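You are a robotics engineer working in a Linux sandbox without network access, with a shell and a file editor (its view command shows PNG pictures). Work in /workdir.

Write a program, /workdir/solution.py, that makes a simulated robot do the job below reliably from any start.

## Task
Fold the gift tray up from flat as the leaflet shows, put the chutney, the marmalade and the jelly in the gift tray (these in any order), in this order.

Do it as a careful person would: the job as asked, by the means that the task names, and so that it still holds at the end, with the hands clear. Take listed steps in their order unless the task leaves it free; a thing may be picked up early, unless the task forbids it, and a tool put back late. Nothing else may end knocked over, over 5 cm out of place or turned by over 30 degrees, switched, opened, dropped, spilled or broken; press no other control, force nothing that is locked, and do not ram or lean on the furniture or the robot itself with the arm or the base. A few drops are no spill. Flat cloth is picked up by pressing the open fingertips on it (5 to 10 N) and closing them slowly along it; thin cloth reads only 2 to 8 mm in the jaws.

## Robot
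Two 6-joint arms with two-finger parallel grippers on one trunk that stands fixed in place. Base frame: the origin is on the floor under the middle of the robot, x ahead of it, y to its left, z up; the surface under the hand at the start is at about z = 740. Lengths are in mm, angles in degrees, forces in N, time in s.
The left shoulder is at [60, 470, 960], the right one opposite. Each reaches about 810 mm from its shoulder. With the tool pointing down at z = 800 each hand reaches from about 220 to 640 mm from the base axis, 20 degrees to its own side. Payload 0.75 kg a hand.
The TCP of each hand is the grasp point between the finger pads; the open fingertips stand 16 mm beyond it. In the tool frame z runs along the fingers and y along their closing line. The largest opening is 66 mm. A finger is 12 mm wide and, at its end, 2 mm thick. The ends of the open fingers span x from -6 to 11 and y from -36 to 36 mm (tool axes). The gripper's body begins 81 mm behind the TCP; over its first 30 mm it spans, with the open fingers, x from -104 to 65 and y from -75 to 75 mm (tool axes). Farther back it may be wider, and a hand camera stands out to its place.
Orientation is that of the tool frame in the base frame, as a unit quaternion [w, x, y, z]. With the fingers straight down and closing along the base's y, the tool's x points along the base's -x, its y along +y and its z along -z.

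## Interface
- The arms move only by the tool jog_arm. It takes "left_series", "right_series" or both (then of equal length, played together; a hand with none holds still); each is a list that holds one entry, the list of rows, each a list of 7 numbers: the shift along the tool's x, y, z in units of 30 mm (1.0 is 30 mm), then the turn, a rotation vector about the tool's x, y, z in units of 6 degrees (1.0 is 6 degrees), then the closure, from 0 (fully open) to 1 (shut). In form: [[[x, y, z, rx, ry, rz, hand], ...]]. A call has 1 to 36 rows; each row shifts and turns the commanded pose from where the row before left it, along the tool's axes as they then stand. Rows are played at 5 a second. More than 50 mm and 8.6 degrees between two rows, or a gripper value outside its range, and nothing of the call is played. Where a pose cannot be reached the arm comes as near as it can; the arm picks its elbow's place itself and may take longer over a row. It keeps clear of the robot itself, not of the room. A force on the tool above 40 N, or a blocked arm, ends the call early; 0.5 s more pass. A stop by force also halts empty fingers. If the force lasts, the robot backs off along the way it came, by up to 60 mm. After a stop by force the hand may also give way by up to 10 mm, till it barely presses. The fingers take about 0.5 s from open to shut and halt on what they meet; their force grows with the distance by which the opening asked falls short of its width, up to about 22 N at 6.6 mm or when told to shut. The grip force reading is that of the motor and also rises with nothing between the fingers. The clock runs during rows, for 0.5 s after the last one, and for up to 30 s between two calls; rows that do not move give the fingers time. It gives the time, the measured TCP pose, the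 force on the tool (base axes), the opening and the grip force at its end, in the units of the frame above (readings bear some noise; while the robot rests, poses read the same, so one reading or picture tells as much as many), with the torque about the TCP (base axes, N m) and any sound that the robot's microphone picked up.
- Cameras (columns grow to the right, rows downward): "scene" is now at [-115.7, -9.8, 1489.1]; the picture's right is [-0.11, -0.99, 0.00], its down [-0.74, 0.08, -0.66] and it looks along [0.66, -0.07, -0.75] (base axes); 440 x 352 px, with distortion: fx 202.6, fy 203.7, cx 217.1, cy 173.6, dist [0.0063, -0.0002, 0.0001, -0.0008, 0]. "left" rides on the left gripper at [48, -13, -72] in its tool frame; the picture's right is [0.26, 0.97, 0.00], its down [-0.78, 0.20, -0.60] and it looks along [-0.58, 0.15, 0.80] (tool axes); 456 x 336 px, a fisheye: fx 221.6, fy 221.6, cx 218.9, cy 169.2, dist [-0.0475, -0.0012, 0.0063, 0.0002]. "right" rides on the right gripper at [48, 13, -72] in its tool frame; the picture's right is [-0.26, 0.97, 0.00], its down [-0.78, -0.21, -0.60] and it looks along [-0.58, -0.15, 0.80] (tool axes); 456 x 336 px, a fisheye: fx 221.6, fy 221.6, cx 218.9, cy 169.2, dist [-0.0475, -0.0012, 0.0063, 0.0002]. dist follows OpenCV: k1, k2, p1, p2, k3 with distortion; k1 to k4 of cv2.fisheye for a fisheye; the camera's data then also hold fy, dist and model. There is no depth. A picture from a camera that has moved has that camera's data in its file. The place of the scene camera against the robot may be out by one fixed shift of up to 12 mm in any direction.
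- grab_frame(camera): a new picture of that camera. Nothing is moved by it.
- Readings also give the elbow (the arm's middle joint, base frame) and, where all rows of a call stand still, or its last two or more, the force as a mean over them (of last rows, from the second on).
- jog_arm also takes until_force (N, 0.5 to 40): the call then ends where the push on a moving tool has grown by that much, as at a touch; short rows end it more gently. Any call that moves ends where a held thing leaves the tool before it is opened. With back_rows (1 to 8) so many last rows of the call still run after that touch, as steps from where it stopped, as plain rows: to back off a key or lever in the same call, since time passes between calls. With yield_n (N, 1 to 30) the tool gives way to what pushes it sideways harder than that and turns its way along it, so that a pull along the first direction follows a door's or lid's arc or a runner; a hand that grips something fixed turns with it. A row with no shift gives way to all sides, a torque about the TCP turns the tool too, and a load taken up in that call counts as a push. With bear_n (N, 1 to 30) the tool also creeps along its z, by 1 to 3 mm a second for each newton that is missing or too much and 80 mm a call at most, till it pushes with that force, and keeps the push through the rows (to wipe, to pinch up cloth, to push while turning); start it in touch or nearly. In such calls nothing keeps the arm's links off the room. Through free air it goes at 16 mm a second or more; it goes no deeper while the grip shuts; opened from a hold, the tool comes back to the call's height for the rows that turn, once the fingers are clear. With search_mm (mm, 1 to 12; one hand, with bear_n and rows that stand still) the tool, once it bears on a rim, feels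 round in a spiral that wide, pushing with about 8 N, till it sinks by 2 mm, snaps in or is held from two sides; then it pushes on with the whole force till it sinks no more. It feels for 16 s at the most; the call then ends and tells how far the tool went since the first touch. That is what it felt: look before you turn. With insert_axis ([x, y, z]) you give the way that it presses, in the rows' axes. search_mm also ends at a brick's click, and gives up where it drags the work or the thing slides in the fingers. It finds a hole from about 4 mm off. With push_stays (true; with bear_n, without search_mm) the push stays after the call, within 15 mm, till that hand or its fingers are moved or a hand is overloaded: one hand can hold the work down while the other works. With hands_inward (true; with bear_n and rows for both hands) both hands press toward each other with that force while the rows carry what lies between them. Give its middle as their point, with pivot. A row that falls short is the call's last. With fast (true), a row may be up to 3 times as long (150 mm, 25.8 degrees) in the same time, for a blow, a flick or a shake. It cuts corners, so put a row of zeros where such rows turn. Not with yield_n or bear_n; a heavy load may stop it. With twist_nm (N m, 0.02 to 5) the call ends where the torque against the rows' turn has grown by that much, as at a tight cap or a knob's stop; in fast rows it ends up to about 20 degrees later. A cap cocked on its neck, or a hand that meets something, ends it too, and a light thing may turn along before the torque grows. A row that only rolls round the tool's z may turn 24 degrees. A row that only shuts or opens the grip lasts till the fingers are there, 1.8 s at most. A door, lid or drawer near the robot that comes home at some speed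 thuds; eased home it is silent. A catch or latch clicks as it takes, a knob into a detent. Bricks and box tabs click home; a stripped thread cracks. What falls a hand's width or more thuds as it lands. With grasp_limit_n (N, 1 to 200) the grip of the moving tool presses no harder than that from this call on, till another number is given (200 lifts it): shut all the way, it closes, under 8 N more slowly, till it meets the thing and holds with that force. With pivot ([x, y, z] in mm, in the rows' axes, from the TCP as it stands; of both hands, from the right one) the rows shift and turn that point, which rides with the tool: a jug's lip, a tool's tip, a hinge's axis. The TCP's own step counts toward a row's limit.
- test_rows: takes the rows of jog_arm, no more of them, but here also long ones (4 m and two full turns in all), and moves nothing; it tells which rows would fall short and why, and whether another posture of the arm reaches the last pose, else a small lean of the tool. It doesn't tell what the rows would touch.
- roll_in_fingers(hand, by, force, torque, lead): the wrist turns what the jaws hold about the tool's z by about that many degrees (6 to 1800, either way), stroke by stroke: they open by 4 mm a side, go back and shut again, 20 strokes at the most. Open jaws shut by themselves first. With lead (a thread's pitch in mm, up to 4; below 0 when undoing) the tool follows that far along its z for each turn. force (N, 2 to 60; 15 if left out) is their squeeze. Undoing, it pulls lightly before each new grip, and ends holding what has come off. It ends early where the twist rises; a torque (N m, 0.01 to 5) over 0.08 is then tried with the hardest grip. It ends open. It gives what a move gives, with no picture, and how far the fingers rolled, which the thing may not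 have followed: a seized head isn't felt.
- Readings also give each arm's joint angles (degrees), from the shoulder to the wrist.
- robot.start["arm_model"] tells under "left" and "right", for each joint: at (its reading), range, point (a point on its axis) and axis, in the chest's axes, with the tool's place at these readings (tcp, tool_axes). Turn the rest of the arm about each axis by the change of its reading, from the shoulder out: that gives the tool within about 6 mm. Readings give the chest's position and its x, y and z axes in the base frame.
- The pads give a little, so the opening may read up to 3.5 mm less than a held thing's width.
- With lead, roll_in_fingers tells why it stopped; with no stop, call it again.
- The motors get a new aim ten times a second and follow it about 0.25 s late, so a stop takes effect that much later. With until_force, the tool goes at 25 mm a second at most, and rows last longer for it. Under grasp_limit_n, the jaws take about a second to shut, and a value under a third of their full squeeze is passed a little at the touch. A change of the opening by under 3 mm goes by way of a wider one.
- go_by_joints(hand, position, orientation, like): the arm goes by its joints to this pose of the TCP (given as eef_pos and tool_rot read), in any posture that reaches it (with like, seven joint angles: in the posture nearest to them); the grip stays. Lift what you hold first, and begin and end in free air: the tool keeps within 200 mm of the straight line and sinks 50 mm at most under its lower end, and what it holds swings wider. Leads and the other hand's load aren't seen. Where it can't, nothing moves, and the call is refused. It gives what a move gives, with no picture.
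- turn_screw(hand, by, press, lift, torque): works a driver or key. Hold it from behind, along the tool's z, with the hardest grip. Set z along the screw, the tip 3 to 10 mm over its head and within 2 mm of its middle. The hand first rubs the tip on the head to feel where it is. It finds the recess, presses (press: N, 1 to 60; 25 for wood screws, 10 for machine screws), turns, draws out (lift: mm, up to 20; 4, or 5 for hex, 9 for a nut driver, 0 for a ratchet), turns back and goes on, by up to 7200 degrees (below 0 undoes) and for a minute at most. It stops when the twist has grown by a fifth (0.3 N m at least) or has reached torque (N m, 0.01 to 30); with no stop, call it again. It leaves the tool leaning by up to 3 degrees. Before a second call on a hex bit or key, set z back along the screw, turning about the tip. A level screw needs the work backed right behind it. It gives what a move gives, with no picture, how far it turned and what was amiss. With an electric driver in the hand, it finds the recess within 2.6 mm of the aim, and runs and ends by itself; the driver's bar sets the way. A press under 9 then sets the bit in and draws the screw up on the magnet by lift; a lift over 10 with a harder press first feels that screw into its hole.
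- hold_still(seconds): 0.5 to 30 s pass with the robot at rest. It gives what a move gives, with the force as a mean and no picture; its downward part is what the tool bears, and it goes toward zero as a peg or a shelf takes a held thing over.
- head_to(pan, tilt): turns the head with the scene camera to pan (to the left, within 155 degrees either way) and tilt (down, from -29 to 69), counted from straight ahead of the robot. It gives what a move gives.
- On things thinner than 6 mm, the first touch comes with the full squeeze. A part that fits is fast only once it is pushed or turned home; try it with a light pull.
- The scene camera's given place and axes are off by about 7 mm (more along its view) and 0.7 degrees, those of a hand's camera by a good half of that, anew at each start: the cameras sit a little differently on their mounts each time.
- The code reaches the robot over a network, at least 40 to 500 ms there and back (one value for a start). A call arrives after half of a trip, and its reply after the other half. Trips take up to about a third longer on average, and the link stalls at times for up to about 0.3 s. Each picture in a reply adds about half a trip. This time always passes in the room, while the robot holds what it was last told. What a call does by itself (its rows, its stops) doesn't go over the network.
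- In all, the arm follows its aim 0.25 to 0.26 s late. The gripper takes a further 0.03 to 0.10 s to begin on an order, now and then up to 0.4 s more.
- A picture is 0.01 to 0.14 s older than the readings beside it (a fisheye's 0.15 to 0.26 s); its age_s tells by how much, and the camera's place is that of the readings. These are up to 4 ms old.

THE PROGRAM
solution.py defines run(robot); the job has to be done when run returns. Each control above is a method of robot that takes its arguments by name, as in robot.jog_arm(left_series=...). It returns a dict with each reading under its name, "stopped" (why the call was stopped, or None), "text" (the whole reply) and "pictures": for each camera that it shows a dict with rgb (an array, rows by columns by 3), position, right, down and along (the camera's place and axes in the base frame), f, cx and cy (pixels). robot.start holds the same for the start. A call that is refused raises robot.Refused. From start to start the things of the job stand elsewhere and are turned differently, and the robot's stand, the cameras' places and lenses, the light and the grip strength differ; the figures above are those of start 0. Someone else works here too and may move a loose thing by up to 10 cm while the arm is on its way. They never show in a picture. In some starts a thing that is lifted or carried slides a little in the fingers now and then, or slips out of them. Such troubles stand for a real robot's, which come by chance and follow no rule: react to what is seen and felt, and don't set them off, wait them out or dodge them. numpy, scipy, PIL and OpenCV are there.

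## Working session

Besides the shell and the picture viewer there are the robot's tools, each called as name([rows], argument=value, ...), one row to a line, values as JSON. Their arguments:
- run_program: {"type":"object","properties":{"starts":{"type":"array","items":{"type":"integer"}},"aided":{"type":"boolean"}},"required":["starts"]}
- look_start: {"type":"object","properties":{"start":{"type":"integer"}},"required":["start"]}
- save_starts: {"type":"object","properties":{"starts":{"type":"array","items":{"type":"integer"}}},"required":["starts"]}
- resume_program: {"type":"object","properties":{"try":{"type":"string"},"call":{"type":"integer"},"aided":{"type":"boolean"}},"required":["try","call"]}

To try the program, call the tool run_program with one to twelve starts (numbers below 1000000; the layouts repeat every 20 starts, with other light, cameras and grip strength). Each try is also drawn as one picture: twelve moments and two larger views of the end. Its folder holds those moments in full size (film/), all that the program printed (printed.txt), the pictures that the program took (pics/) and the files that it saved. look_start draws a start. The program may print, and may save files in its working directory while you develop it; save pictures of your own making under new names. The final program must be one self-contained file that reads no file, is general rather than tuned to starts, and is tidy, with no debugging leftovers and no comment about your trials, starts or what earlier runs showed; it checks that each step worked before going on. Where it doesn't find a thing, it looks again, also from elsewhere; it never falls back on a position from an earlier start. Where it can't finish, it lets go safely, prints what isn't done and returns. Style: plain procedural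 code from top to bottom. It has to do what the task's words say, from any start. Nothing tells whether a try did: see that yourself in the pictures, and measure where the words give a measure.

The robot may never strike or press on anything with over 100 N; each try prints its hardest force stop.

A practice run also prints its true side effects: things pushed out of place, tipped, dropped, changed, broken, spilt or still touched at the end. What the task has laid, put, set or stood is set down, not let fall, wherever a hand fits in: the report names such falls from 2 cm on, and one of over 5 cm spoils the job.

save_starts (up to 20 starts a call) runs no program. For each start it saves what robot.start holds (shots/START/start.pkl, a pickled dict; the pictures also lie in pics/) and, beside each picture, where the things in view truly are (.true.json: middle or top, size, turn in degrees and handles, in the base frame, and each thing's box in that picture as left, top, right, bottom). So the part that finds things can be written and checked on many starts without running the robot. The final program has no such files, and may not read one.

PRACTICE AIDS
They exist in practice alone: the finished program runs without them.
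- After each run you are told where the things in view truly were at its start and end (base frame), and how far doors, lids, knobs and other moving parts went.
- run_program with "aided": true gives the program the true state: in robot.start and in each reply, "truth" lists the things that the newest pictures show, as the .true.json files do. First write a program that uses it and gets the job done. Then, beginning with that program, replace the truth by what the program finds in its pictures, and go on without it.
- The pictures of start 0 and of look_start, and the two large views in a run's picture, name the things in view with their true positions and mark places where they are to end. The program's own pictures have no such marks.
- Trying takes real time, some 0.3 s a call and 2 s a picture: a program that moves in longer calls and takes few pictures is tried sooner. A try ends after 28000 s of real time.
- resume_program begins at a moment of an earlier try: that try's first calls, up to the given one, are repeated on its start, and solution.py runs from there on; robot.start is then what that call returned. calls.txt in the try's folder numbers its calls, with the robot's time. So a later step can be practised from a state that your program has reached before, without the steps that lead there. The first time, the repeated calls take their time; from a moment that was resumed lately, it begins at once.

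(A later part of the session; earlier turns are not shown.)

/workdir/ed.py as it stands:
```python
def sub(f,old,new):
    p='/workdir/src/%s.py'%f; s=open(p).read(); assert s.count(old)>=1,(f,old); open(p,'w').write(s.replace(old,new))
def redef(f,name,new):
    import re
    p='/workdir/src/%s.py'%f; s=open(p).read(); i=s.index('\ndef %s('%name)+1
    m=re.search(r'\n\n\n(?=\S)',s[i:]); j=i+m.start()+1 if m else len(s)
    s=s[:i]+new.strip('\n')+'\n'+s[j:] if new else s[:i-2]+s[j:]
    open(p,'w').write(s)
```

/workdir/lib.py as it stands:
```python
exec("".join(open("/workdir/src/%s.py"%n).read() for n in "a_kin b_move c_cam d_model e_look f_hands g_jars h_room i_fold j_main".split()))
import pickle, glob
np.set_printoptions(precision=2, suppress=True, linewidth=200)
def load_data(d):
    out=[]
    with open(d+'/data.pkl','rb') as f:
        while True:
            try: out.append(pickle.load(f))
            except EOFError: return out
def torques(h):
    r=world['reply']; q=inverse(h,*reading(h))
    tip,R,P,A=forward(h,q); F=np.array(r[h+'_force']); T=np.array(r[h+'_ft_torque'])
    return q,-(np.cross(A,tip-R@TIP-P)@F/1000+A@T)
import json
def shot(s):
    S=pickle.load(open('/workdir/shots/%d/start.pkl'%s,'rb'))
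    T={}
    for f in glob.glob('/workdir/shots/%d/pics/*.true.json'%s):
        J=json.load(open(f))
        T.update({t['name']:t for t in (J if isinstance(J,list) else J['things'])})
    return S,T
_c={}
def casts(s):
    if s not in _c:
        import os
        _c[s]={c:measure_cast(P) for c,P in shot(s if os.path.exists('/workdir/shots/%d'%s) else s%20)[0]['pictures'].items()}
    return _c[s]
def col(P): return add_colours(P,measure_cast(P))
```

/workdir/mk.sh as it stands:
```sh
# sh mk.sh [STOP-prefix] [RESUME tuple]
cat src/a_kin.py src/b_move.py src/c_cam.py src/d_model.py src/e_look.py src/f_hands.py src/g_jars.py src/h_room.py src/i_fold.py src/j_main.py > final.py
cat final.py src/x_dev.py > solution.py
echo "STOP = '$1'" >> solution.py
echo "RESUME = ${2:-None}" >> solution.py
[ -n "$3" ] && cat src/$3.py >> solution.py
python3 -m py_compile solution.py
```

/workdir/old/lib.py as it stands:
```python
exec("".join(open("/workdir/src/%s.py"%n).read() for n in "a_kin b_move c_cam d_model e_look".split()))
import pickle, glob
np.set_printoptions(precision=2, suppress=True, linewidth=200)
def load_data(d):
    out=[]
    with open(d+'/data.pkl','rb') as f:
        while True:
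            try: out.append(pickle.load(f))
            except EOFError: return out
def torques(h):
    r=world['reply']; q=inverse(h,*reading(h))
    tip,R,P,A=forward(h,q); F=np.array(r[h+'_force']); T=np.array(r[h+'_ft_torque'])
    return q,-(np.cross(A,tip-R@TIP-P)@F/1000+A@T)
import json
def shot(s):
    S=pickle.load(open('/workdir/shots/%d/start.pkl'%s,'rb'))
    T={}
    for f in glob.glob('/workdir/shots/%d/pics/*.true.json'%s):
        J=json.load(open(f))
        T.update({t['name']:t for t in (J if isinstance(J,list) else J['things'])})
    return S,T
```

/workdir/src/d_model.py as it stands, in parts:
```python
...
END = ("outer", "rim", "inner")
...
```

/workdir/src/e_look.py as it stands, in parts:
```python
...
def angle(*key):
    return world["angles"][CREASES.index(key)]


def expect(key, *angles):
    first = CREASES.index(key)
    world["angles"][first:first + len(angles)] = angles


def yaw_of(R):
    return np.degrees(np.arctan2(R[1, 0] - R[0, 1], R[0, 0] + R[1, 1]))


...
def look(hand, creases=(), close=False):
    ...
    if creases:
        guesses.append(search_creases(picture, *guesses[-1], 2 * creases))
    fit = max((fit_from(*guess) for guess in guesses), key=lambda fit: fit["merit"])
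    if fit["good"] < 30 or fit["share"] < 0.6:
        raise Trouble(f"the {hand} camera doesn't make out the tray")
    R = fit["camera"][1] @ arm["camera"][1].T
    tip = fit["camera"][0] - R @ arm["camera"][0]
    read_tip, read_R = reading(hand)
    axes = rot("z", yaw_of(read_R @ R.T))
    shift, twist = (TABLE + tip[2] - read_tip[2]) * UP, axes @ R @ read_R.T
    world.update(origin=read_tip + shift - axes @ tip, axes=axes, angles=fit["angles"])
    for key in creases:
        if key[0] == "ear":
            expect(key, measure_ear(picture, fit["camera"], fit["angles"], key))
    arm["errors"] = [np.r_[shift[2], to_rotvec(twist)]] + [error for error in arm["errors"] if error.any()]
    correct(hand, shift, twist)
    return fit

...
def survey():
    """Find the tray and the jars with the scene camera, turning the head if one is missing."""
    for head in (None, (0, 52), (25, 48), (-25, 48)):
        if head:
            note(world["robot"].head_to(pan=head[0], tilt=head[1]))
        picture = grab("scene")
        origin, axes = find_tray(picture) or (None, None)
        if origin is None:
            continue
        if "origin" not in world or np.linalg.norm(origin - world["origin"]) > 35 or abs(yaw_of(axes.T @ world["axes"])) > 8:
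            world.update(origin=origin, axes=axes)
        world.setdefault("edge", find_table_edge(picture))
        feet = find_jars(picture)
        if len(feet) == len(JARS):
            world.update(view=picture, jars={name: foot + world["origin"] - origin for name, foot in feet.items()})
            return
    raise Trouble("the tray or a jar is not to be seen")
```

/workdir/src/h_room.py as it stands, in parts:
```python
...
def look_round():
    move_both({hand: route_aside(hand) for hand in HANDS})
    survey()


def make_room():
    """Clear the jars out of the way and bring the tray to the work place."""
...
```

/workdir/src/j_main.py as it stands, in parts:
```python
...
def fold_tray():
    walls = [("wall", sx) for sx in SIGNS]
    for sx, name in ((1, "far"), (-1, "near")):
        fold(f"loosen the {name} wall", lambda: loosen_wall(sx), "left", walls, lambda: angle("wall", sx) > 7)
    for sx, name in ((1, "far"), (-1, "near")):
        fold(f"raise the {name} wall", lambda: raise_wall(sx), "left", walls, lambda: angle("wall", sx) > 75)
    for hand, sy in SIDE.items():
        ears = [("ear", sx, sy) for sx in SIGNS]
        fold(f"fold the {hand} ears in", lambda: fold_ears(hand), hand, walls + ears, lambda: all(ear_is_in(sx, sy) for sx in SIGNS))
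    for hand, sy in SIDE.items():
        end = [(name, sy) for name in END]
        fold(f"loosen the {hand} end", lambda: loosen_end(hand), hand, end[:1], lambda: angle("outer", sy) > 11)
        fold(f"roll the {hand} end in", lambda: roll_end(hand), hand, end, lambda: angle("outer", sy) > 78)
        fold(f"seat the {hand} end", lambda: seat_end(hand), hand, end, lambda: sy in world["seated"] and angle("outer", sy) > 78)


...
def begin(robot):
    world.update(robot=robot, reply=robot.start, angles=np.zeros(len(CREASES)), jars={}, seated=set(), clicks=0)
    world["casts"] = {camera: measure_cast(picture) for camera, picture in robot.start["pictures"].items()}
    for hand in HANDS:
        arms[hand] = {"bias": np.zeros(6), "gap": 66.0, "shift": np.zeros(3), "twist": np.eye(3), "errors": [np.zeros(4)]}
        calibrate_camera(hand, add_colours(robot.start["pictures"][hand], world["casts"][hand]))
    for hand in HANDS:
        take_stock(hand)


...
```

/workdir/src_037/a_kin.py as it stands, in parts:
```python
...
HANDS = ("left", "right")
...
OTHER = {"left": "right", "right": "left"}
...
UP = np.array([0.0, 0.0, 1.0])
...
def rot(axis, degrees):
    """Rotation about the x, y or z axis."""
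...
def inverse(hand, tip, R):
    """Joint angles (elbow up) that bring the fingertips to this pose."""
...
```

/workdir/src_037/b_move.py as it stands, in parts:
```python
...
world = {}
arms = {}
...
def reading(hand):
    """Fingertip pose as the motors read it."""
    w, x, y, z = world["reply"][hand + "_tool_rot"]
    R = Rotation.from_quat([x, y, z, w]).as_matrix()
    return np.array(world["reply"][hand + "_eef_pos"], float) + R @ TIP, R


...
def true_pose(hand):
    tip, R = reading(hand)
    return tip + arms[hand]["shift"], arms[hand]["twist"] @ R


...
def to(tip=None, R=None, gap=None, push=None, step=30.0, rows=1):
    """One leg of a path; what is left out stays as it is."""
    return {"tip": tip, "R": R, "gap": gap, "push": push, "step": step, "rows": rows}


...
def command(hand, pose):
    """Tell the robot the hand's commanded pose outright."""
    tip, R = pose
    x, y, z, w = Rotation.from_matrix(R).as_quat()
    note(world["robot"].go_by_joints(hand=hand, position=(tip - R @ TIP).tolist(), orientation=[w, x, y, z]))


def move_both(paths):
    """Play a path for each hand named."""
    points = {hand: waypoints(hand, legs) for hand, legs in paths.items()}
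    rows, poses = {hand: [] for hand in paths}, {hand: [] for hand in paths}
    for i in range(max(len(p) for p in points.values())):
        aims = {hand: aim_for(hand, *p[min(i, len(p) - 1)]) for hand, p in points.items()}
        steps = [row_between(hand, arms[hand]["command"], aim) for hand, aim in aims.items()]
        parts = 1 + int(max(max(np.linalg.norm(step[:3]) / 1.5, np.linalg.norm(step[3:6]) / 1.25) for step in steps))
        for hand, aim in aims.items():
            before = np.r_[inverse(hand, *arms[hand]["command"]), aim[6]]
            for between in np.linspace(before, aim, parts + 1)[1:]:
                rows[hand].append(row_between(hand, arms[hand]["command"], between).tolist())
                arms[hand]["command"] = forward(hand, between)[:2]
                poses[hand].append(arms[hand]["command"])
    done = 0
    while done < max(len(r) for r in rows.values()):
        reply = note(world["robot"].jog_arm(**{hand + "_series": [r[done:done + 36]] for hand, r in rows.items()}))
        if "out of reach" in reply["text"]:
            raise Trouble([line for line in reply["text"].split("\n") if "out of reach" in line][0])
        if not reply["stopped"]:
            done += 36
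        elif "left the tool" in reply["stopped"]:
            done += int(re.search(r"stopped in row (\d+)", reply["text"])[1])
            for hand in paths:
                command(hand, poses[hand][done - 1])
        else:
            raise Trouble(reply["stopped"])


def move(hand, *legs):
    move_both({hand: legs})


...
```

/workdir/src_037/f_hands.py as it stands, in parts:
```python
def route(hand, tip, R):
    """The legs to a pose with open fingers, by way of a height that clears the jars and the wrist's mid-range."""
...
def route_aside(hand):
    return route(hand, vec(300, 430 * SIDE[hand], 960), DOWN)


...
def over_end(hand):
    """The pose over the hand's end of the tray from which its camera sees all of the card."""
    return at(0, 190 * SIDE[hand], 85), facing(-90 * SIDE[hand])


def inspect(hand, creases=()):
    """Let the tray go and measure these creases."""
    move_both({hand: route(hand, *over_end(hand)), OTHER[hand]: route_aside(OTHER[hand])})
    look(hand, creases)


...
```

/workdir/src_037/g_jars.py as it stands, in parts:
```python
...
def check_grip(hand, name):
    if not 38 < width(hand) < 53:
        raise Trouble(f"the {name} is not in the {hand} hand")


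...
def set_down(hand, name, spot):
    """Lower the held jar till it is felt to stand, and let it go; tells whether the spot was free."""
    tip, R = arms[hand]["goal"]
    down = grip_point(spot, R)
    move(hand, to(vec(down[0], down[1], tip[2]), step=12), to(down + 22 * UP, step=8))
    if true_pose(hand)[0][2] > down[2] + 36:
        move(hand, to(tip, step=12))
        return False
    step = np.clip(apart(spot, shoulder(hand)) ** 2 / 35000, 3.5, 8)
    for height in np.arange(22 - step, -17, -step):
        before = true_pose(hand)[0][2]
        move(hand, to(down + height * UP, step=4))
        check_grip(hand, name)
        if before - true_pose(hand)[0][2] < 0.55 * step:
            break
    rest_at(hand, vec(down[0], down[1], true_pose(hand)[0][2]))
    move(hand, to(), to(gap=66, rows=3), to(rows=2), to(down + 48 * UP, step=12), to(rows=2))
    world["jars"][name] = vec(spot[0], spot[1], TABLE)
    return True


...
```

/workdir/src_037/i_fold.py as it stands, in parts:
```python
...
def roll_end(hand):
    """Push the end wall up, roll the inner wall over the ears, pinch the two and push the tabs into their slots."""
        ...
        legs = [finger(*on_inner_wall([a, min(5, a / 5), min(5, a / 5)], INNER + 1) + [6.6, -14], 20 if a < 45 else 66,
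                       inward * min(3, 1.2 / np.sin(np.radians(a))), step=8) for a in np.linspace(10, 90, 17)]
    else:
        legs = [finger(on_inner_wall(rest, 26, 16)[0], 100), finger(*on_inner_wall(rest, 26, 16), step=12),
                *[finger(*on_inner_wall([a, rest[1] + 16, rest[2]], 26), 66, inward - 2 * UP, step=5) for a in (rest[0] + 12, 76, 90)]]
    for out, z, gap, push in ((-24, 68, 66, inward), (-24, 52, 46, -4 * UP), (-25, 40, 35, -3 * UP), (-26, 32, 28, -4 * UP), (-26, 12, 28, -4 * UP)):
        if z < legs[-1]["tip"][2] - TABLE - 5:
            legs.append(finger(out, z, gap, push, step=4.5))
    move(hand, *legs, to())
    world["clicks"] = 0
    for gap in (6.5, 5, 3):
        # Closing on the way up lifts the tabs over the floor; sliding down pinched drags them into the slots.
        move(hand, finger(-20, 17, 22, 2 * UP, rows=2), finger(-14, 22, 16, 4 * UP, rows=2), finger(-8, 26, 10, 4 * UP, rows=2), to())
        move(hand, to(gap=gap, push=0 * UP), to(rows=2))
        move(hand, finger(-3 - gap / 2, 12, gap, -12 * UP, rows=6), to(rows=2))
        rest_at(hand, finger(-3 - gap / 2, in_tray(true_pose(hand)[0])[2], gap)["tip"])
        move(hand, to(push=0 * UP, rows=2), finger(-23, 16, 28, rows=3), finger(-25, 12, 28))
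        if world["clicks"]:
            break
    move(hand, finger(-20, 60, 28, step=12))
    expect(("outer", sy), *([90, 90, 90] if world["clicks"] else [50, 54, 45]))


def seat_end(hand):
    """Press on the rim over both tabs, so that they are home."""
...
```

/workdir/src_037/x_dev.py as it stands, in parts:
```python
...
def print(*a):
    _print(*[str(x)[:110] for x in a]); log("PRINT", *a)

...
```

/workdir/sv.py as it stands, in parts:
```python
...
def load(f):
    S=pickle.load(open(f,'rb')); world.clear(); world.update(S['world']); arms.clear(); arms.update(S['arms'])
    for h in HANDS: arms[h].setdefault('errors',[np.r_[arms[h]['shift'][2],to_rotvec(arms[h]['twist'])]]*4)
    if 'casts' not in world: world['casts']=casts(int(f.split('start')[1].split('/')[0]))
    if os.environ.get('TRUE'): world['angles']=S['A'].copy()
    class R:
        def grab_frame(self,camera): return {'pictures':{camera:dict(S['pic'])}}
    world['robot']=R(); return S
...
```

View /workdir/v/a.png

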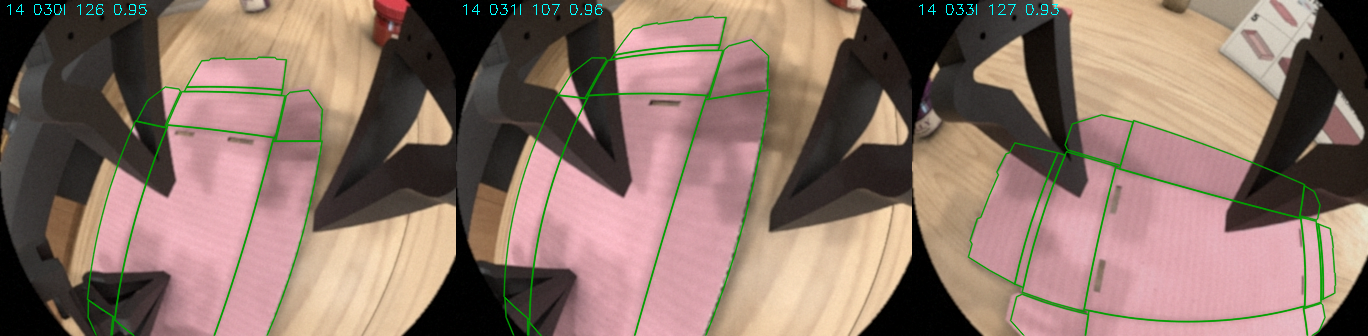

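```bash
cd /workdir && python3 - <<'E'
from ed import *
sub('b_move','''            for hand in paths:
                command(hand, poses[hand][done - 1])
''','''            for hand in sorted(HANDS, key=lambda hand: hand in paths):
                command(hand, poses[hand][done - 1] if hand in paths else arms[hand]["command"])
''')
sub('e_look','''    axes = rot("z", yaw_of(read_R @ R.T))
''','''    if "yaw" in world and len(arm["spins"]) < 7:
        arm["spins"].append(np.clip(world["yaw"] - yaw_of(read_R @ R.T), -7, 7))
    axes = rot("z", yaw_of(read_R @ R.T) + np.median(arm["spins"] or [0]))
''')
sub('e_look','world.update(view=picture, jars=','world.update(view=picture, yaw=yaw_of(axes), jars=')
sub('f_hands','''    move_both({hand: route(hand, *over_end(hand)), OTHER[hand]: route_aside(OTHER[hand])})
''','''    move_both({hand: route(hand, *over_end(hand)), OTHER[hand]: route_aside(OTHER[hand])})
    world.pop("yaw", None)
''')
sub('j_main','"errors": [np.zeros(4)]}','"errors": [np.zeros(4)], "spins": []}')
sub('h_room','''    move_both({hand: route_aside(hand) for hand in HANDS})
    survey()''','''    move_both({hand: route_aside(hand) for hand in HANDS})
    for hand in HANDS:
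        if np.abs(inverse(hand, *reading(hand)) - arms[hand]["q"]).max() > 1.5:
            command(hand, arms[hand]["command"])
    survey()''')
sub('g_jars','''    for height in np.arange(22 - step, -17, -step):
        before = true_pose(hand)[0][2]
        move(hand, to(down + height * UP, step=4))
        check_grip(hand, name)
        if before - true_pose(hand)[0][2] < 0.55 * step:
            break
''','''    halts = 0
    for height in np.arange(22 - step, -17, -step):
        before = true_pose(hand)[0][2]
        move(hand, to(down + height * UP, step=4))
        check_grip(hand, name)
        halts += before - true_pose(hand)[0][2] < 0.55 * step
        if halts > (true_pose(hand)[0][2] > down[2] + 12):
            break
''')
sub('i_fold','''    expect(("outer", sy), *([90, 90, 90] if world["clicks"] else [50, 54, 45]))
''','''    expect(("outer", sy), *([90, 90, 90] if world["clicks"] else [50, 54, 45]))
    if world["clicks"]:
        world["latched"].add(sy)
''')
sub('j_main','lambda: roll_end(hand), hand, end, lambda: angle("outer", sy) > 78)','lambda: roll_end(hand), hand, end, lambda: sy in world["latched"] and angle("outer", sy) > 78)')
sub('j_main','seated=set(),','latched=set(), seated=set(),')
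s=open('sv.py').read().replace("    if os.environ.get('TRUE')","    for h in HANDS: arms[h].setdefault('spins',[])\n    if os.environ.get('TRUE')"); open('sv.py','w').write(s)
E
grep -h -o "heard: .*" runs/03*/log.txt | sort | uniq -c; grep -h "heard" runs/03*/log.txt | awk '{print $2}' | sort | uniq -c; python3 - <<'E'
from lib import *
D=load_data('runs/037_start1')
print([ (k,v) for r,a in D for k,v in r.items() if 'click' in str(v) and k!='text'])
E
```

```text
      9 heard: click, click']
      1 roll_end:29
      8 roll_end:33
[('heard', 'click, click'), ('heard', 'click, click')]
```

```bash
cd /workdir && python3 - <<'E'
from ed import *
sub('i_fold','''    expect(("outer", sy), *([90, 90, 90] if world["clicks"] else [50, 54, 45]))
    if world["clicks"]:
        world["latched"].add(sy)
''','''    expect(("outer", sy), *([90, 90, 90] if world["clicks"] else [50, 54, 45]))
''')
sub('i_fold','''    move(hand, *legs, to())
    world["clicks"] = 0
''','''    world["clicks"] = 0
    move(hand, *legs, to())
''')
sub('j_main','lambda: sy in world["latched"] and angle("outer", sy) > 78)','lambda: world["clicks"] and angle("outer", sy) > 78)')
sub('j_main','latched=set(), ','')
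sub('j_main','''        end = [(name, sy) for name in END]
''','''        end = [(name, sy) for name in END]
        world["clicks"] = 0
''')
E
sh mk.sh ""
```

```text
(no output)
```

run_program(starts=[2,16,105,106,107,110,112,113,115,137,118,123], aided=true)

```text
start 2: the program ran to its end; ended at 830 s after 330 calls; force stops 0; side effects: none; picture: runs/040_start2/film.png
truly, at the start (base frame, mm): gift tray middle [406.0, 103.0, 741.0], turned -109.0 degrees; chutney middle [321.0, 324.0, 771.0], turned -19.0 degrees; gift tray inside top [410.0, 102.0, 743.0], turned -109.0 degrees; marmalade middle [570.0, 15.0, 771.0], turned 26.0 degrees; jelly middle [348.0, -236.0, 771.0], turned -138.0 degrees; gift tray left front ear middle [377.0, 264.0, 741.0], turned to -0.0 degrees (shut 90.0, open 0.0); gift tray left outer wall middle [453.0, 239.0, 741.0], turned to 0.0 degrees (shut 90.0, open 0.0); gift tray left wall top middle [461.0, 263.0, 741.0], turned to -0.0 degrees (shut 90.0, open 0.0); gift tray left inner wall middle [470.0, 287.0, 741.0], turned to -0.0 degrees (shut 90.0, open 0.0); gift tray front wall middle [329.0, 130.0, 741.0], turned to -0.0 degrees (shut 90.0, open 0.0); gift tray left back ear middle [529.0, 212.0, 741.0], turned to 0.0 degrees (shut 90.0, open 0.0); gift tray back wall middle [483.0, 76.0, 741.0], turned to -0.0 degrees (shut 90.0, open 0.0); gift tray right inner wall middle [342.0, -81.0, 741.0], turned to -0.0 degrees (shut 90.0, open 0.0); gift tray right wall top middle [351.0, -57.0, 741.0], turned to -0.0 degrees (shut 90.0, open 0.0); gift tray right front ear middle [283.0, -6.0, 741.0], turned to 0.0 degrees (shut 90.0, open 0.0); gift tray right outer wall middle [359.0,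 -33.0, 741.0], turned to 0.0 degrees (shut 90.0, open 0.0)
truly, at the end (base frame, mm): gift tray middle [383.0, 8.0, 741.0], turned -93.0 degrees; chutney middle [391.0, 76.0, 774.0], turned -56.0 degrees; gift tray inside top [387.0, 8.0, 743.0], turned -93.0 degrees; marmalade middle [381.0, 7.0, 774.0], turned -8.0 degrees; jelly middle [380.0, -58.0, 774.0], turned -126.0 degrees; gift tray left wall top middle [389.0, 126.0, 786.0], turned to 91.8 degrees (shut 90.0, open 0.0); gift tray left outer wall middle [389.0, 129.0, 764.0], turned to 89.3 degrees (shut 90.0, open 0.0); gift tray left inner wall middle [389.0, 122.0, 764.0], turned to 87.3 degrees (shut 90.0, open 0.0); gift tray right wall top middle [377.0, -109.0, 786.0], turned to 91.1 degrees (shut 90.0, open 0.0); gift tray right outer wall middle [377.0, -113.0, 764.0], turned to 89.3 degrees (shut 90.0, open 0.0); gift tray right inner wall middle [377.0, -106.0, 764.0], turned to 88.0 degrees (shut 90.0, open 0.0)
truly, parts that move: gift tray left front ear turns from 90 (shut) to 0 (open) degrees: -0 at the start, -77.7 to 172 on the way, 89.5 at the end; gift tray left outer wall turns from 90 (shut) to 0 (open) degrees: 0 at the start, 0 to 90.5 on the way, 89.3 at the end; gift tray left wall top turns from 90 (shut) to 0 (open) degrees: -0 at the start, -0 to 98.3 on the way, 91.8 at the end; gift tray left inner wall turns from 90 (shut) to 0 (open) degrees: -0 at the start, -0 to 105.5 on the way, 87.3 at the end; gift tray front wall turns from 90 (shut) to 0 (open) degrees: -0 at the start, -0.1 to 160.6 on the way, 89.9 at the end; gift tray left back ear turns from 90 (shut) to 0 (open) degrees: 0 at the start, -77.8 to 172 on the way, 89.5 at the end; gift tray back wall turns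 from 90 (shut) to 0 (open) degrees: -0 at the start, -0 to 160.8 on the way, 88.4 at the end; gift tray right inner wall turns from 90 (shut) to 0 (open) degrees: -0 at the start, -0 to 110.3 on the way, 88 at the end
The tray is folded and holds the three jars.

start 16: the program ran to its end; ended at 345 s after 154 calls; force stops 0; side effects: none; picture: runs/040_start16/film.png
truly, at the start (base frame, mm): gift tray middle [479.0, -100.0, 741.0], turned -90.0 degrees; chutney middle [476.0, 433.0, 771.0], turned 82.0 degrees; gift tray inside top [483.0, -100.0, 743.0], turned -90.0 degrees; marmalade middle [663.0, -235.0, 771.0], turned 56.0 degrees; jelly middle [519.0, -344.0, 771.0], turned 169.0 degrees; gift tray right front ear middle [398.0, -243.0, 741.0], turned to 0.0 degrees (shut 90.0, open 0.0); gift tray right outer wall middle [478.0, -244.0, 741.0], turned to 0.0 degrees (shut 90.0, open 0.0); gift tray right wall top middle [478.0, -270.0, 741.0], turned to -0.0 degrees (shut 90.0, open 0.0); gift tray left front ear middle [399.0, 43.0, 741.0], turned to -0.0 degrees (shut 90.0, open 0.0); gift tray right inner wall middle [478.0, -295.0, 741.0], turned to -0.0 degrees (shut 90.0, open 0.0); gift tray front wall middle [397.0, -100.0, 741.0], turned to -0.0 degrees (shut 90.0, open 0.0); gift tray left inner wall middle [480.0, 94.0, 741.0], turned to -0.0 degrees (shut 90.0, open 0.0); gift tray left wall top middle [479.0, 69.0, 741.0], turned to -0.0 degrees (shut 90.0, open 0.0); gift tray left outer wall middle [479.0, 43.0, 741.0], turned to 0.0 degrees (shut 90.0, open 0.0); gift tray right back ear middle [558.0, -244.0, 741.0], turned to -0.0 degrees (shut 90.0, open 0.0); gift tray back wall middle [560.0, -101.0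, 741.0], turned to -0.0 degrees (shut 90.0, open 0.0)
truly, at the end (base frame, mm): gift tray middle [440.0, 44.0, 742.0], turned -89.0 degrees; chutney middle [476.0, 433.0, 771.0], turned 82.0 degrees; gift tray inside top [444.0, 45.0, 743.0], turned -89.0 degrees; marmalade middle [663.0, -235.0, 771.0], turned 56.0 degrees; jelly middle [629.0, -346.0, 771.0], turned 165.0 degrees; gift tray back wall middle [522.0, 45.0, 742.0], turned to -0.0 degrees (shut 90.0, open 0.0); gift tray left inner wall middle [438.0, 239.0, 742.0], turned to 0.0 degrees (shut 90.0, open 0.0); gift tray left wall top middle [438.0, 214.0, 742.0], turned to -0.1 degrees (shut 90.0, open 0.0); gift tray left outer wall middle [438.0, 188.0, 742.0], turned to 0.1 degrees (shut 90.0, open 0.0); gift tray right back ear middle [522.0, -97.0, 742.0], turned to -0.0 degrees (shut 90.0, open 0.0); gift tray left front ear middle [358.0, 186.0, 742.0], turned to 0.0 degrees (shut 90.0, open 0.0); gift tray left back ear middle [519.0, 188.0, 742.0], turned to 0.0 degrees (shut 90.0, open 0.0); gift tray right outer wall middle [442.0, -99.0, 742.0], turned to 0.1 degrees (shut 90.0, open 0.0); gift tray right wall top middle [442.0, -125.0, 742.0], turned to 0.9 degrees (shut 90.0, open 0.0); gift tray front wall middle [358.0, 43.0, 742.0], turned to 0.2 degrees (shut 90.0, open 0.0); gift tray right inner wall middle [443.0, -150.0, 742.0], turned to 0.0 degrees (shut 90.0, open 0.0)
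truly, parts that move: gift tray right front ear turns from 90 (shut) to 0 (open) degrees: 0 at the start, 0 to 0 on the way, 0 at the end; gift tray right outer wall turns from 90 (shut) to 0 (open) degrees: 0 at the start, -0.1 to 0.1 on the way, 0.1 at the end; gift tray right wall top turns from 90 (shut) to 0 (open) degrees: -0 at the start, -0 to 0.9 on the way, 0.9 at the end; gift tray left front ear turns from 90 (shut) to 0 (open) degrees: -0 at the start, -0 to -0 on the way, 0 at the end; gift tray right inner wall turns from 90 (shut) to 0 (open) degrees: -0 at the start, -0 to -0 on the way, 0 at the end; gift tray front wall turns from 90 (shut) to 0 (open) degrees: -0 at the start, -0 to 0.3 on the way, 0.2 at the end; gift tray left inner wall turns from 90 (shut) to 0 (open) degrees: -0 at the start, -0 to 0.2 on the way, 0 at the end; gift tray left wall top turns from 90 (shut) to 0 (open) degrees: -0 at the start, -0.1 to -0 on the way, -0.1 at the end
loosen the far wall: not done yet
loosen the far wall: right hand out of reach, approached as far as the arm can: row 8 (row 8: joint 2 at its e
loosen the far wall: right hand out of reach, approached as far as the arm can: row 6 (row 6: joint 2 at its e
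loosen the far wall: something is under the right hand
loosen the far wall: right hand out of reach, approached as far as the arm can: row 6 (row 6: joint 2 at its e
loosen the far wall: right hand out of reach, approached as far as the arm can: row 6 (row 6: joint 2 at its e
Stopped: could not loosen the far wall. Not done: folding the tray, putting the chutney in, putting the marmal

start 105: the program ran to its end; ended at 832 s after 335 calls; force stops 0; side effects: none; picture: runs/040_start105/film.png
truly, at the start (base frame, mm): gift tray middle [503.0, 22.0, 741.0], turned -79.0 degrees; chutney middle [574.0, 400.0, 771.0], turned 115.0 degrees; gift tray inside top [507.0, 23.0, 743.0], turned -79.0 degrees; marmalade middle [320.0, 33.0, 771.0], turned 25.0 degrees; jelly middle [353.0, -216.0, 771.0], turned -105.0 degrees; gift tray left front ear middle [396.0, 146.0, 741.0], turned to -0.0 degrees (shut 90.0, open 0.0); gift tray left inner wall middle [464.0, 213.0, 741.0], turned to -0.0 degrees (shut 90.0, open 0.0); gift tray left wall top middle [469.0, 188.0, 741.0], turned to -0.0 degrees (shut 90.0, open 0.0); gift tray left outer wall middle [474.0, 163.0, 741.0], turned to 0.0 degrees (shut 90.0, open 0.0); gift tray right front ear middle [452.0, -134.0, 741.0], turned to 0.0 degrees (shut 90.0, open 0.0); gift tray left back ear middle [553.0, 178.0, 741.0], turned to 0.0 degrees (shut 90.0, open 0.0); gift tray front wall middle [423.0, 6.0, 741.0], turned to -0.0 degrees (shut 90.0, open 0.0); gift tray right outer wall middle [531.0, -119.0, 741.0], turned to 0.0 degrees (shut 90.0, open 0.0); gift tray right wall top middle [536.0, -144.0, 741.0], turned to -0.0 degrees (shut 90.0, open 0.0); gift tray right inner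 wall middle [541.0, -169.0, 741.0], turned to -0.0 degrees (shut 90.0, open 0.0); gift tray back wall middle [583.0, 38.0, 741.0], turned to -0.0 degrees (shut 90.0, open 0.0)
truly, at the end (base frame, mm): gift tray middle [410.0, 15.0, 741.0], turned -87.0 degrees; chutney middle [409.0, 82.0, 774.0], turned 76.0 degrees; gift tray inside top [414.0, 15.0, 743.0], turned -87.0 degrees; marmalade middle [414.0, 14.0, 774.0], turned 23.0 degrees; jelly middle [417.0, -49.0, 774.0], turned -81.0 degrees; gift tray left wall top middle [404.0, 132.0, 786.0], turned to 92.3 degrees (shut 90.0, open 0.0); gift tray left front ear middle [370.0, 130.0, 763.0], turned to 89.5 degrees (shut 90.0, open 0.0); gift tray left outer wall middle [404.0, 136.0, 764.0], turned to 89.3 degrees (shut 90.0, open 0.0); gift tray left inner wall middle [404.0, 128.0, 764.0], turned to 86.8 degrees (shut 90.0, open 0.0); gift tray left back ear middle [439.0, 134.0, 764.0], turned to 89.5 degrees (shut 90.0, open 0.0); gift tray right wall top middle [416.0, -103.0, 786.0], turned to 89.4 degrees (shut 90.0, open 0.0); gift tray right outer wall middle [417.0, -106.0, 764.0], turned to 89.3 degrees (shut 90.0, open 0.0); gift tray right inner wall middle [416.0, -99.0, 764.0], turned to 89.7 degrees (shut 90.0, open 0.0); gift tray right back ear middle [451.0, -101.0, 764.0], turned to 89.5 degrees (shut 90.0, open 0.0)
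truly, parts that move: gift tray left front ear turns from 90 (shut) to 0 (open) degrees: -0 at the start, -78.7 to 170.5 on the way, 89.5 at the end; gift tray left inner wall turns from 90 (shut) to 0 (open) degrees: -0 at the start, -0 to 109.1 on the way, 86.8 at the end; gift tray left wall top turns from 90 (shut) to 0 (open) degrees: -0 at the start, -0 to 98.1 on the way, 92.3 at the end; gift tray left outer wall turns from 90 (shut) to 0 (open) degrees: 0 at the start, 0 to 90.4 on the way, 89.3 at the end; gift tray right front ear turns from 90 (shut) to 0 (open) degrees: 0 at the start, -78.7 to 171.2 on the way, 89.5 at the end; gift tray left back ear turns from 90 (shut) to 0 (open) degrees: 0 at the start, -75.9 to 172 on the way, 89.5 at the end; gift tray front wall turns from 90 (shut) to 0 (open) degrees: -0 at the start, -0 to 160.9 on the way, 88.7 at the end; gift tray right outer wall turns from 90 (shut) to 0 (open) degrees: 0 at the start, 0 to 89.8 on the way, 89.3 at the end
loosen the far wall: the marmalade has been moved
The tray is folded and holds the three jars.

start 106: the program ran to its end; ended at 860 s after 351 calls; force stops 0; side effects: none; picture: runs/040_start106/film.png
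truly, at the start (base frame, mm): gift tray middle [388.0, 51.0, 741.0], turned 126.0 degrees; chutney middle [293.0, 298.0, 771.0], turned 166.0 degrees; gift tray inside top [385.0, 48.0, 743.0], turned 126.0 degrees; marmalade middle [549.0, -215.0, 771.0], turned 114.0 degrees; jelly middle [401.0, -390.0, 771.0], turned 1.0 degrees; gift tray right front ear middle [370.0, 214.0, 741.0], turned to 0.0 degrees (shut 90.0, open 0.0); gift tray right outer wall middle [304.0, 167.0, 741.0], turned to 0.0 degrees (shut 90.0, open 0.0); gift tray front wall middle [454.0, 98.0, 741.0], turned to -0.0 degrees (shut 90.0, open 0.0); gift tray right wall top middle [289.0, 188.0, 741.0], turned to -0.0 degrees (shut 90.0, open 0.0); gift tray right inner wall middle [274.0, 209.0, 741.0], turned to -0.0 degrees (shut 90.0, open 0.0); gift tray left back ear middle [406.0, -112.0, 741.0], turned to 0.0 degrees (shut 90.0, open 0.0); gift tray right back ear middle [239.0, 120.0, 741.0], turned to -0.0 degrees (shut 90.0, open 0.0); gift tray back wall middle [322.0, 3.0, 741.0], turned to -0.0 degrees (shut 90.0, open 0.0); gift tray left outer wall middle [472.0, -66.0, 741.0], turned to 0.0 degrees (shut 90.0, open 0.0); gift tray left wall top middle [487.0, -87.0, 741.0], turned to -0.0 degrees (shut 90.0, open 0.0); gift tray left inner wall middle [502.0, -107.0, 741.0], turned to -0.0 degrees (shut 90.0, open 0.0)
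truly, at the end (base frame, mm): gift tray middle [396.0, 8.0, 741.0], turned 98.0 degrees; chutney middle [393.0, 72.0, 774.0], turned 148.0 degrees; gift tray inside top [392.0, 7.0, 743.0], turned 98.0 degrees; marmalade middle [398.0, 8.0, 774.0], turned 141.0 degrees; jelly middle [410.0, -57.0, 774.0], turned 54.0 degrees; gift tray right wall top middle [380.0, 124.0, 786.0], turned to 90.2 degrees (shut 90.0, open 0.0); gift tray right outer wall middle [380.0, 127.0, 764.0], turned to 89.3 degrees (shut 90.0, open 0.0); gift tray right back ear middle [347.0, 119.0, 764.0], turned to 89.5 degrees (shut 90.0, open 0.0); gift tray right inner wall middle [381.0, 120.0, 764.0], turned to 88.9 degrees (shut 90.0, open 0.0); gift tray right front ear middle [415.0, 129.0, 764.0], turned to 89.5 degrees (shut 90.0, open 0.0); gift tray left back ear middle [378.0, -114.0, 764.0], turned to 89.5 degrees (shut 90.0, open 0.0); gift tray left wall top middle [412.0, -109.0, 786.0], turned to 90.1 degrees (shut 90.0, open 0.0); gift tray left outer wall middle [413.0, -112.0, 764.0], turned to 89.3 degrees (shut 90.0, open 0.0); gift tray left inner wall middle [412.0, -105.0, 764.0], turned to 89.0 degrees (shut 90.0, open 0.0); gift tray left front ear middle [447.0, -104.0, 764.0], turned to 89.5 degrees (shut 90.0, open 0.0)
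truly, parts that move: gift tray right front ear turns from 90 (shut) to 0 (open) degrees: 0 at the start, -74.7 to 172 on the way, 89.5 at the end; gift tray right outer wall turns from 90 (shut) to 0 (open) degrees: 0 at the start, 0 to 90.2 on the way, 89.3 at the end; gift tray front wall turns from 90 (shut) to 0 (open) degrees: -0 at the start, -0 to 160 on the way, 86.2 at the end; gift tray right wall top turns from 90 (shut) to 0 (open) degrees: -0 at the start, -0 to 98.2 on the way, 90.2 at the end; gift tray right inner wall turns from 90 (shut) to 0 (open) degrees: -0 at the start, -0 to 109.1 on the way, 88.9 at the end; gift tray left back ear turns from 90 (shut) to 0 (open) degrees: 0 at the start, -74.5 to 162.1 on the way, 89.5 at the end; gift tray right back ear turns from 90 (shut) to 0 (open) degrees: -0 at the start, -74.5 to 164.4 on the way, 89.5 at the end; gift tray back wall turns from 90 (shut) to 0 (open) degrees: -0 at the start, -0 to 159.8 on the way, 87.9 at the end
loosen the far wall: not done yet
The tray is folded and holds the three jars.

start 107: the program ran to its end; ended at 971 s after 398 calls; force stops 2, the hardest at 40 N; side effects: none; picture: runs/040_start107/film.png
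truly, at the start (base frame, mm): gift tray middle [373.0, -82.0, 741.0], turned -86.0 degrees; chutney middle [445.0, 259.0, 771.0], turned -23.0 degrees; gift tray inside top [377.0, -81.0, 743.0], turned -86.0 degrees; marmalade middle [546.0, -201.0, 771.0], turned 76.0 degrees; jelly middle [421.0, -435.0, 771.0], turned 110.0 degrees; gift tray left outer wall middle [364.0, 62.0, 741.0], turned to 0.0 degrees (shut 90.0, open 0.0); gift tray left wall top middle [362.0, 87.0, 741.0], turned to -0.0 degrees (shut 90.0, open 0.0); gift tray left front ear middle [284.0, 56.0, 741.0], turned to -0.0 degrees (shut 90.0, open 0.0); gift tray left inner wall middle [361.0, 113.0, 741.0], turned to -0.0 degrees (shut 90.0, open 0.0); gift tray left back ear middle [444.0, 66.0, 741.0], turned to 0.0 degrees (shut 90.0, open 0.0); gift tray front wall middle [291.0, -87.0, 741.0], turned to -0.0 degrees (shut 90.0, open 0.0); gift tray back wall middle [454.0, -77.0, 741.0], turned to -0.0 degrees (shut 90.0, open 0.0); gift tray right front ear middle [301.0, -229.0, 741.0], turned to 0.0 degrees (shut 90.0, open 0.0); gift tray right wall top middle [383.0, -251.0, 741.0], turned to -0.0 degrees (shut 90.0, open 0.0); gift tray right outer wall middle [381.0, -225.0, 741.0], turned to 0.0 degrees (shut 90.0, open 0.0); gift tray right inner wall middle [385.0, -276.0, 741.0], turned to -0.0 degrees (shut 90.0, open 0.0)
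truly, at the end (base frame, mm): gift tray middle [386.0, 4.0, 741.0], turned -91.0 degrees; chutney middle [386.0, 68.0, 774.0], turned -58.0 degrees; gift tray inside top [390.0, 4.0, 743.0], turned -91.0 degrees; marmalade middle [385.0, 6.0, 774.0], turned 100.0 degrees; jelly middle [388.0, -63.0, 774.0], turned 154.0 degrees; gift tray left wall top middle [388.0, 122.0, 786.0], turned to 90.5 degrees (shut 90.0, open 0.0); gift tray right wall top middle [384.0, -114.0, 786.0], turned to 90.2 degrees (shut 90.0, open 0.0); gift tray left outer wall middle [388.0, 125.0, 764.0], turned to 89.3 degrees (shut 90.0, open 0.0); gift tray right outer wall middle [384.0, -117.0, 764.0], turned to 89.3 degrees (shut 90.0, open 0.0); gift tray left inner wall middle [388.0, 118.0, 764.0], turned to 88.6 degrees (shut 90.0, open 0.0); gift tray right inner wall middle [384.0, -110.0, 764.0], turned to 88.9 degrees (shut 90.0, open 0.0); gift tray right back ear middle [419.0, -114.0, 764.0], turned to 89.5 degrees (shut 90.0, open 0.0)
truly, parts that move: gift tray left outer wall turns from 90 (shut) to 0 (open) degrees: 0 at the start, -0.1 to 90.6 on the way, 89.3 at the end; gift tray left wall top turns from 90 (shut) to 0 (open) degrees: -0 at the start, -0.4 to 98.4 on the way, 90.5 at the end; gift tray left front ear turns from 90 (shut) to 0 (open) degrees: -0 at the start, -77.2 to 169.2 on the way, 89.5 at the end; gift tray left inner wall turns from 90 (shut) to 0 (open) degrees: -0 at the start, -0 to 108.4 on the way, 88.6 at the end; gift tray left back ear turns from 90 (shut) to 0 (open) degrees: 0 at the start, -71.2 to 172 on the way, 89.5 at the end; gift tray front wall turns from 90 (shut) to 0 (open) degrees: -0 at the start, -0 to 160.5 on the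 way, 90.9 at the end; gift tray back wall turns from 90 (shut) to 0 (open) degrees: -0 at the start, -0 to 159.5 on the way, 86.2 at the end; gift tray right front ear turns from 90 (shut) to 0 (open) degrees: 0 at the start, -77.2 to 165.1 on the way, 89.5 at the end
loosen the far wall: not done yet
raise the far wall: stopped in row 16 (right hand): the force on the tool passed its limit at 40 N (the readin
raise the near wall: stopped in row 3 (right hand): the force on the tool passed its limit at 40 N (the readin
The tray is folded and holds the three jars.

start 110: the program ran to its end; ended at 848 s after 337 calls; force stops 0; side effects: none; picture: runs/040_start110/film.png
truly, at the start (base frame, mm): gift tray middle [427.0, -18.0, 741.0], turned -121.0 degrees; chutney middle [395.0, 347.0, 771.0], turned 119.0 degrees; gift tray inside top [431.0, -20.0, 743.0], turned -121.0 degrees; marmalade middle [583.0, -239.0, 771.0], turned 40.0 degrees; jelly middle [357.0, -342.0, 771.0], turned 119.0 degrees; gift tray right wall top middle [339.0, -162.0, 741.0], turned to -0.0 degrees (shut 90.0, open 0.0); gift tray right back ear middle [421.0, -181.0, 741.0], turned to -0.0 degrees (shut 90.0, open 0.0); gift tray right outer wall middle [353.0, -140.0, 741.0], turned to 0.0 degrees (shut 90.0, open 0.0); gift tray right inner wall middle [326.0, -184.0, 741.0], turned to -0.0 degrees (shut 90.0, open 0.0); gift tray front wall middle [358.0, 25.0, 741.0], turned to -0.0 degrees (shut 90.0, open 0.0); gift tray left front ear middle [434.0, 146.0, 741.0], turned to -0.0 degrees (shut 90.0, open 0.0); gift tray right front ear middle [284.0, -98.0, 741.0], turned to 0.0 degrees (shut 90.0, open 0.0); gift tray left outer wall middle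 [502.0, 105.0, 741.0], turned to 0.0 degrees (shut 90.0, open 0.0); gift tray back wall middle [497.0, -60.0, 741.0], turned to -0.0 degrees (shut 90.0, open 0.0); gift tray left wall top middle [516.0, 127.0, 741.0], turned to -0.0 degrees (shut 90.0, open 0.0); gift tray left inner wall middle [529.0, 149.0, 741.0], turned to -0.0 degrees (shut 90.0, open 0.0)
truly, at the end (base frame, mm): gift tray middle [409.0, 5.0, 741.0], turned -95.0 degrees; chutney middle [417.0, 69.0, 774.0], turned 76.0 degrees; gift tray inside top [413.0, 4.0, 743.0], turned -95.0 degrees; marmalade middle [409.0, 5.0, 774.0], turned 69.0 degrees; jelly middle [410.0, -62.0, 774.0], turned 145.0 degrees; gift tray left wall top middle [420.0, 122.0, 787.0], turned to 88.7 degrees (shut 90.0, open 0.0); gift tray right wall top middle [398.0, -113.0, 786.0], turned to 89.4 degrees (shut 90.0, open 0.0); gift tray right outer wall middle [397.0, -116.0, 764.0], turned to 89.3 degrees (shut 90.0, open 0.0); gift tray left outer wall middle [420.0, 125.0, 764.0], turned to 89.3 degrees (shut 90.0, open 0.0); gift tray left inner wall middle [420.0, 118.0, 765.0], turned to 90.4 degrees (shut 90.0, open 0.0); gift tray right inner wall middle [398.0, -109.0, 764.0], turned to 89.7 degrees (shut 90.0, open 0.0); gift tray right back ear middle [432.0, -116.0, 764.0], turned to 89.5 degrees (shut 90.0, open 0.0); gift tray left back ear middle [455.0, 118.0, 764.0], turned to 89.5 degrees (shut 90.0, open 0.0)
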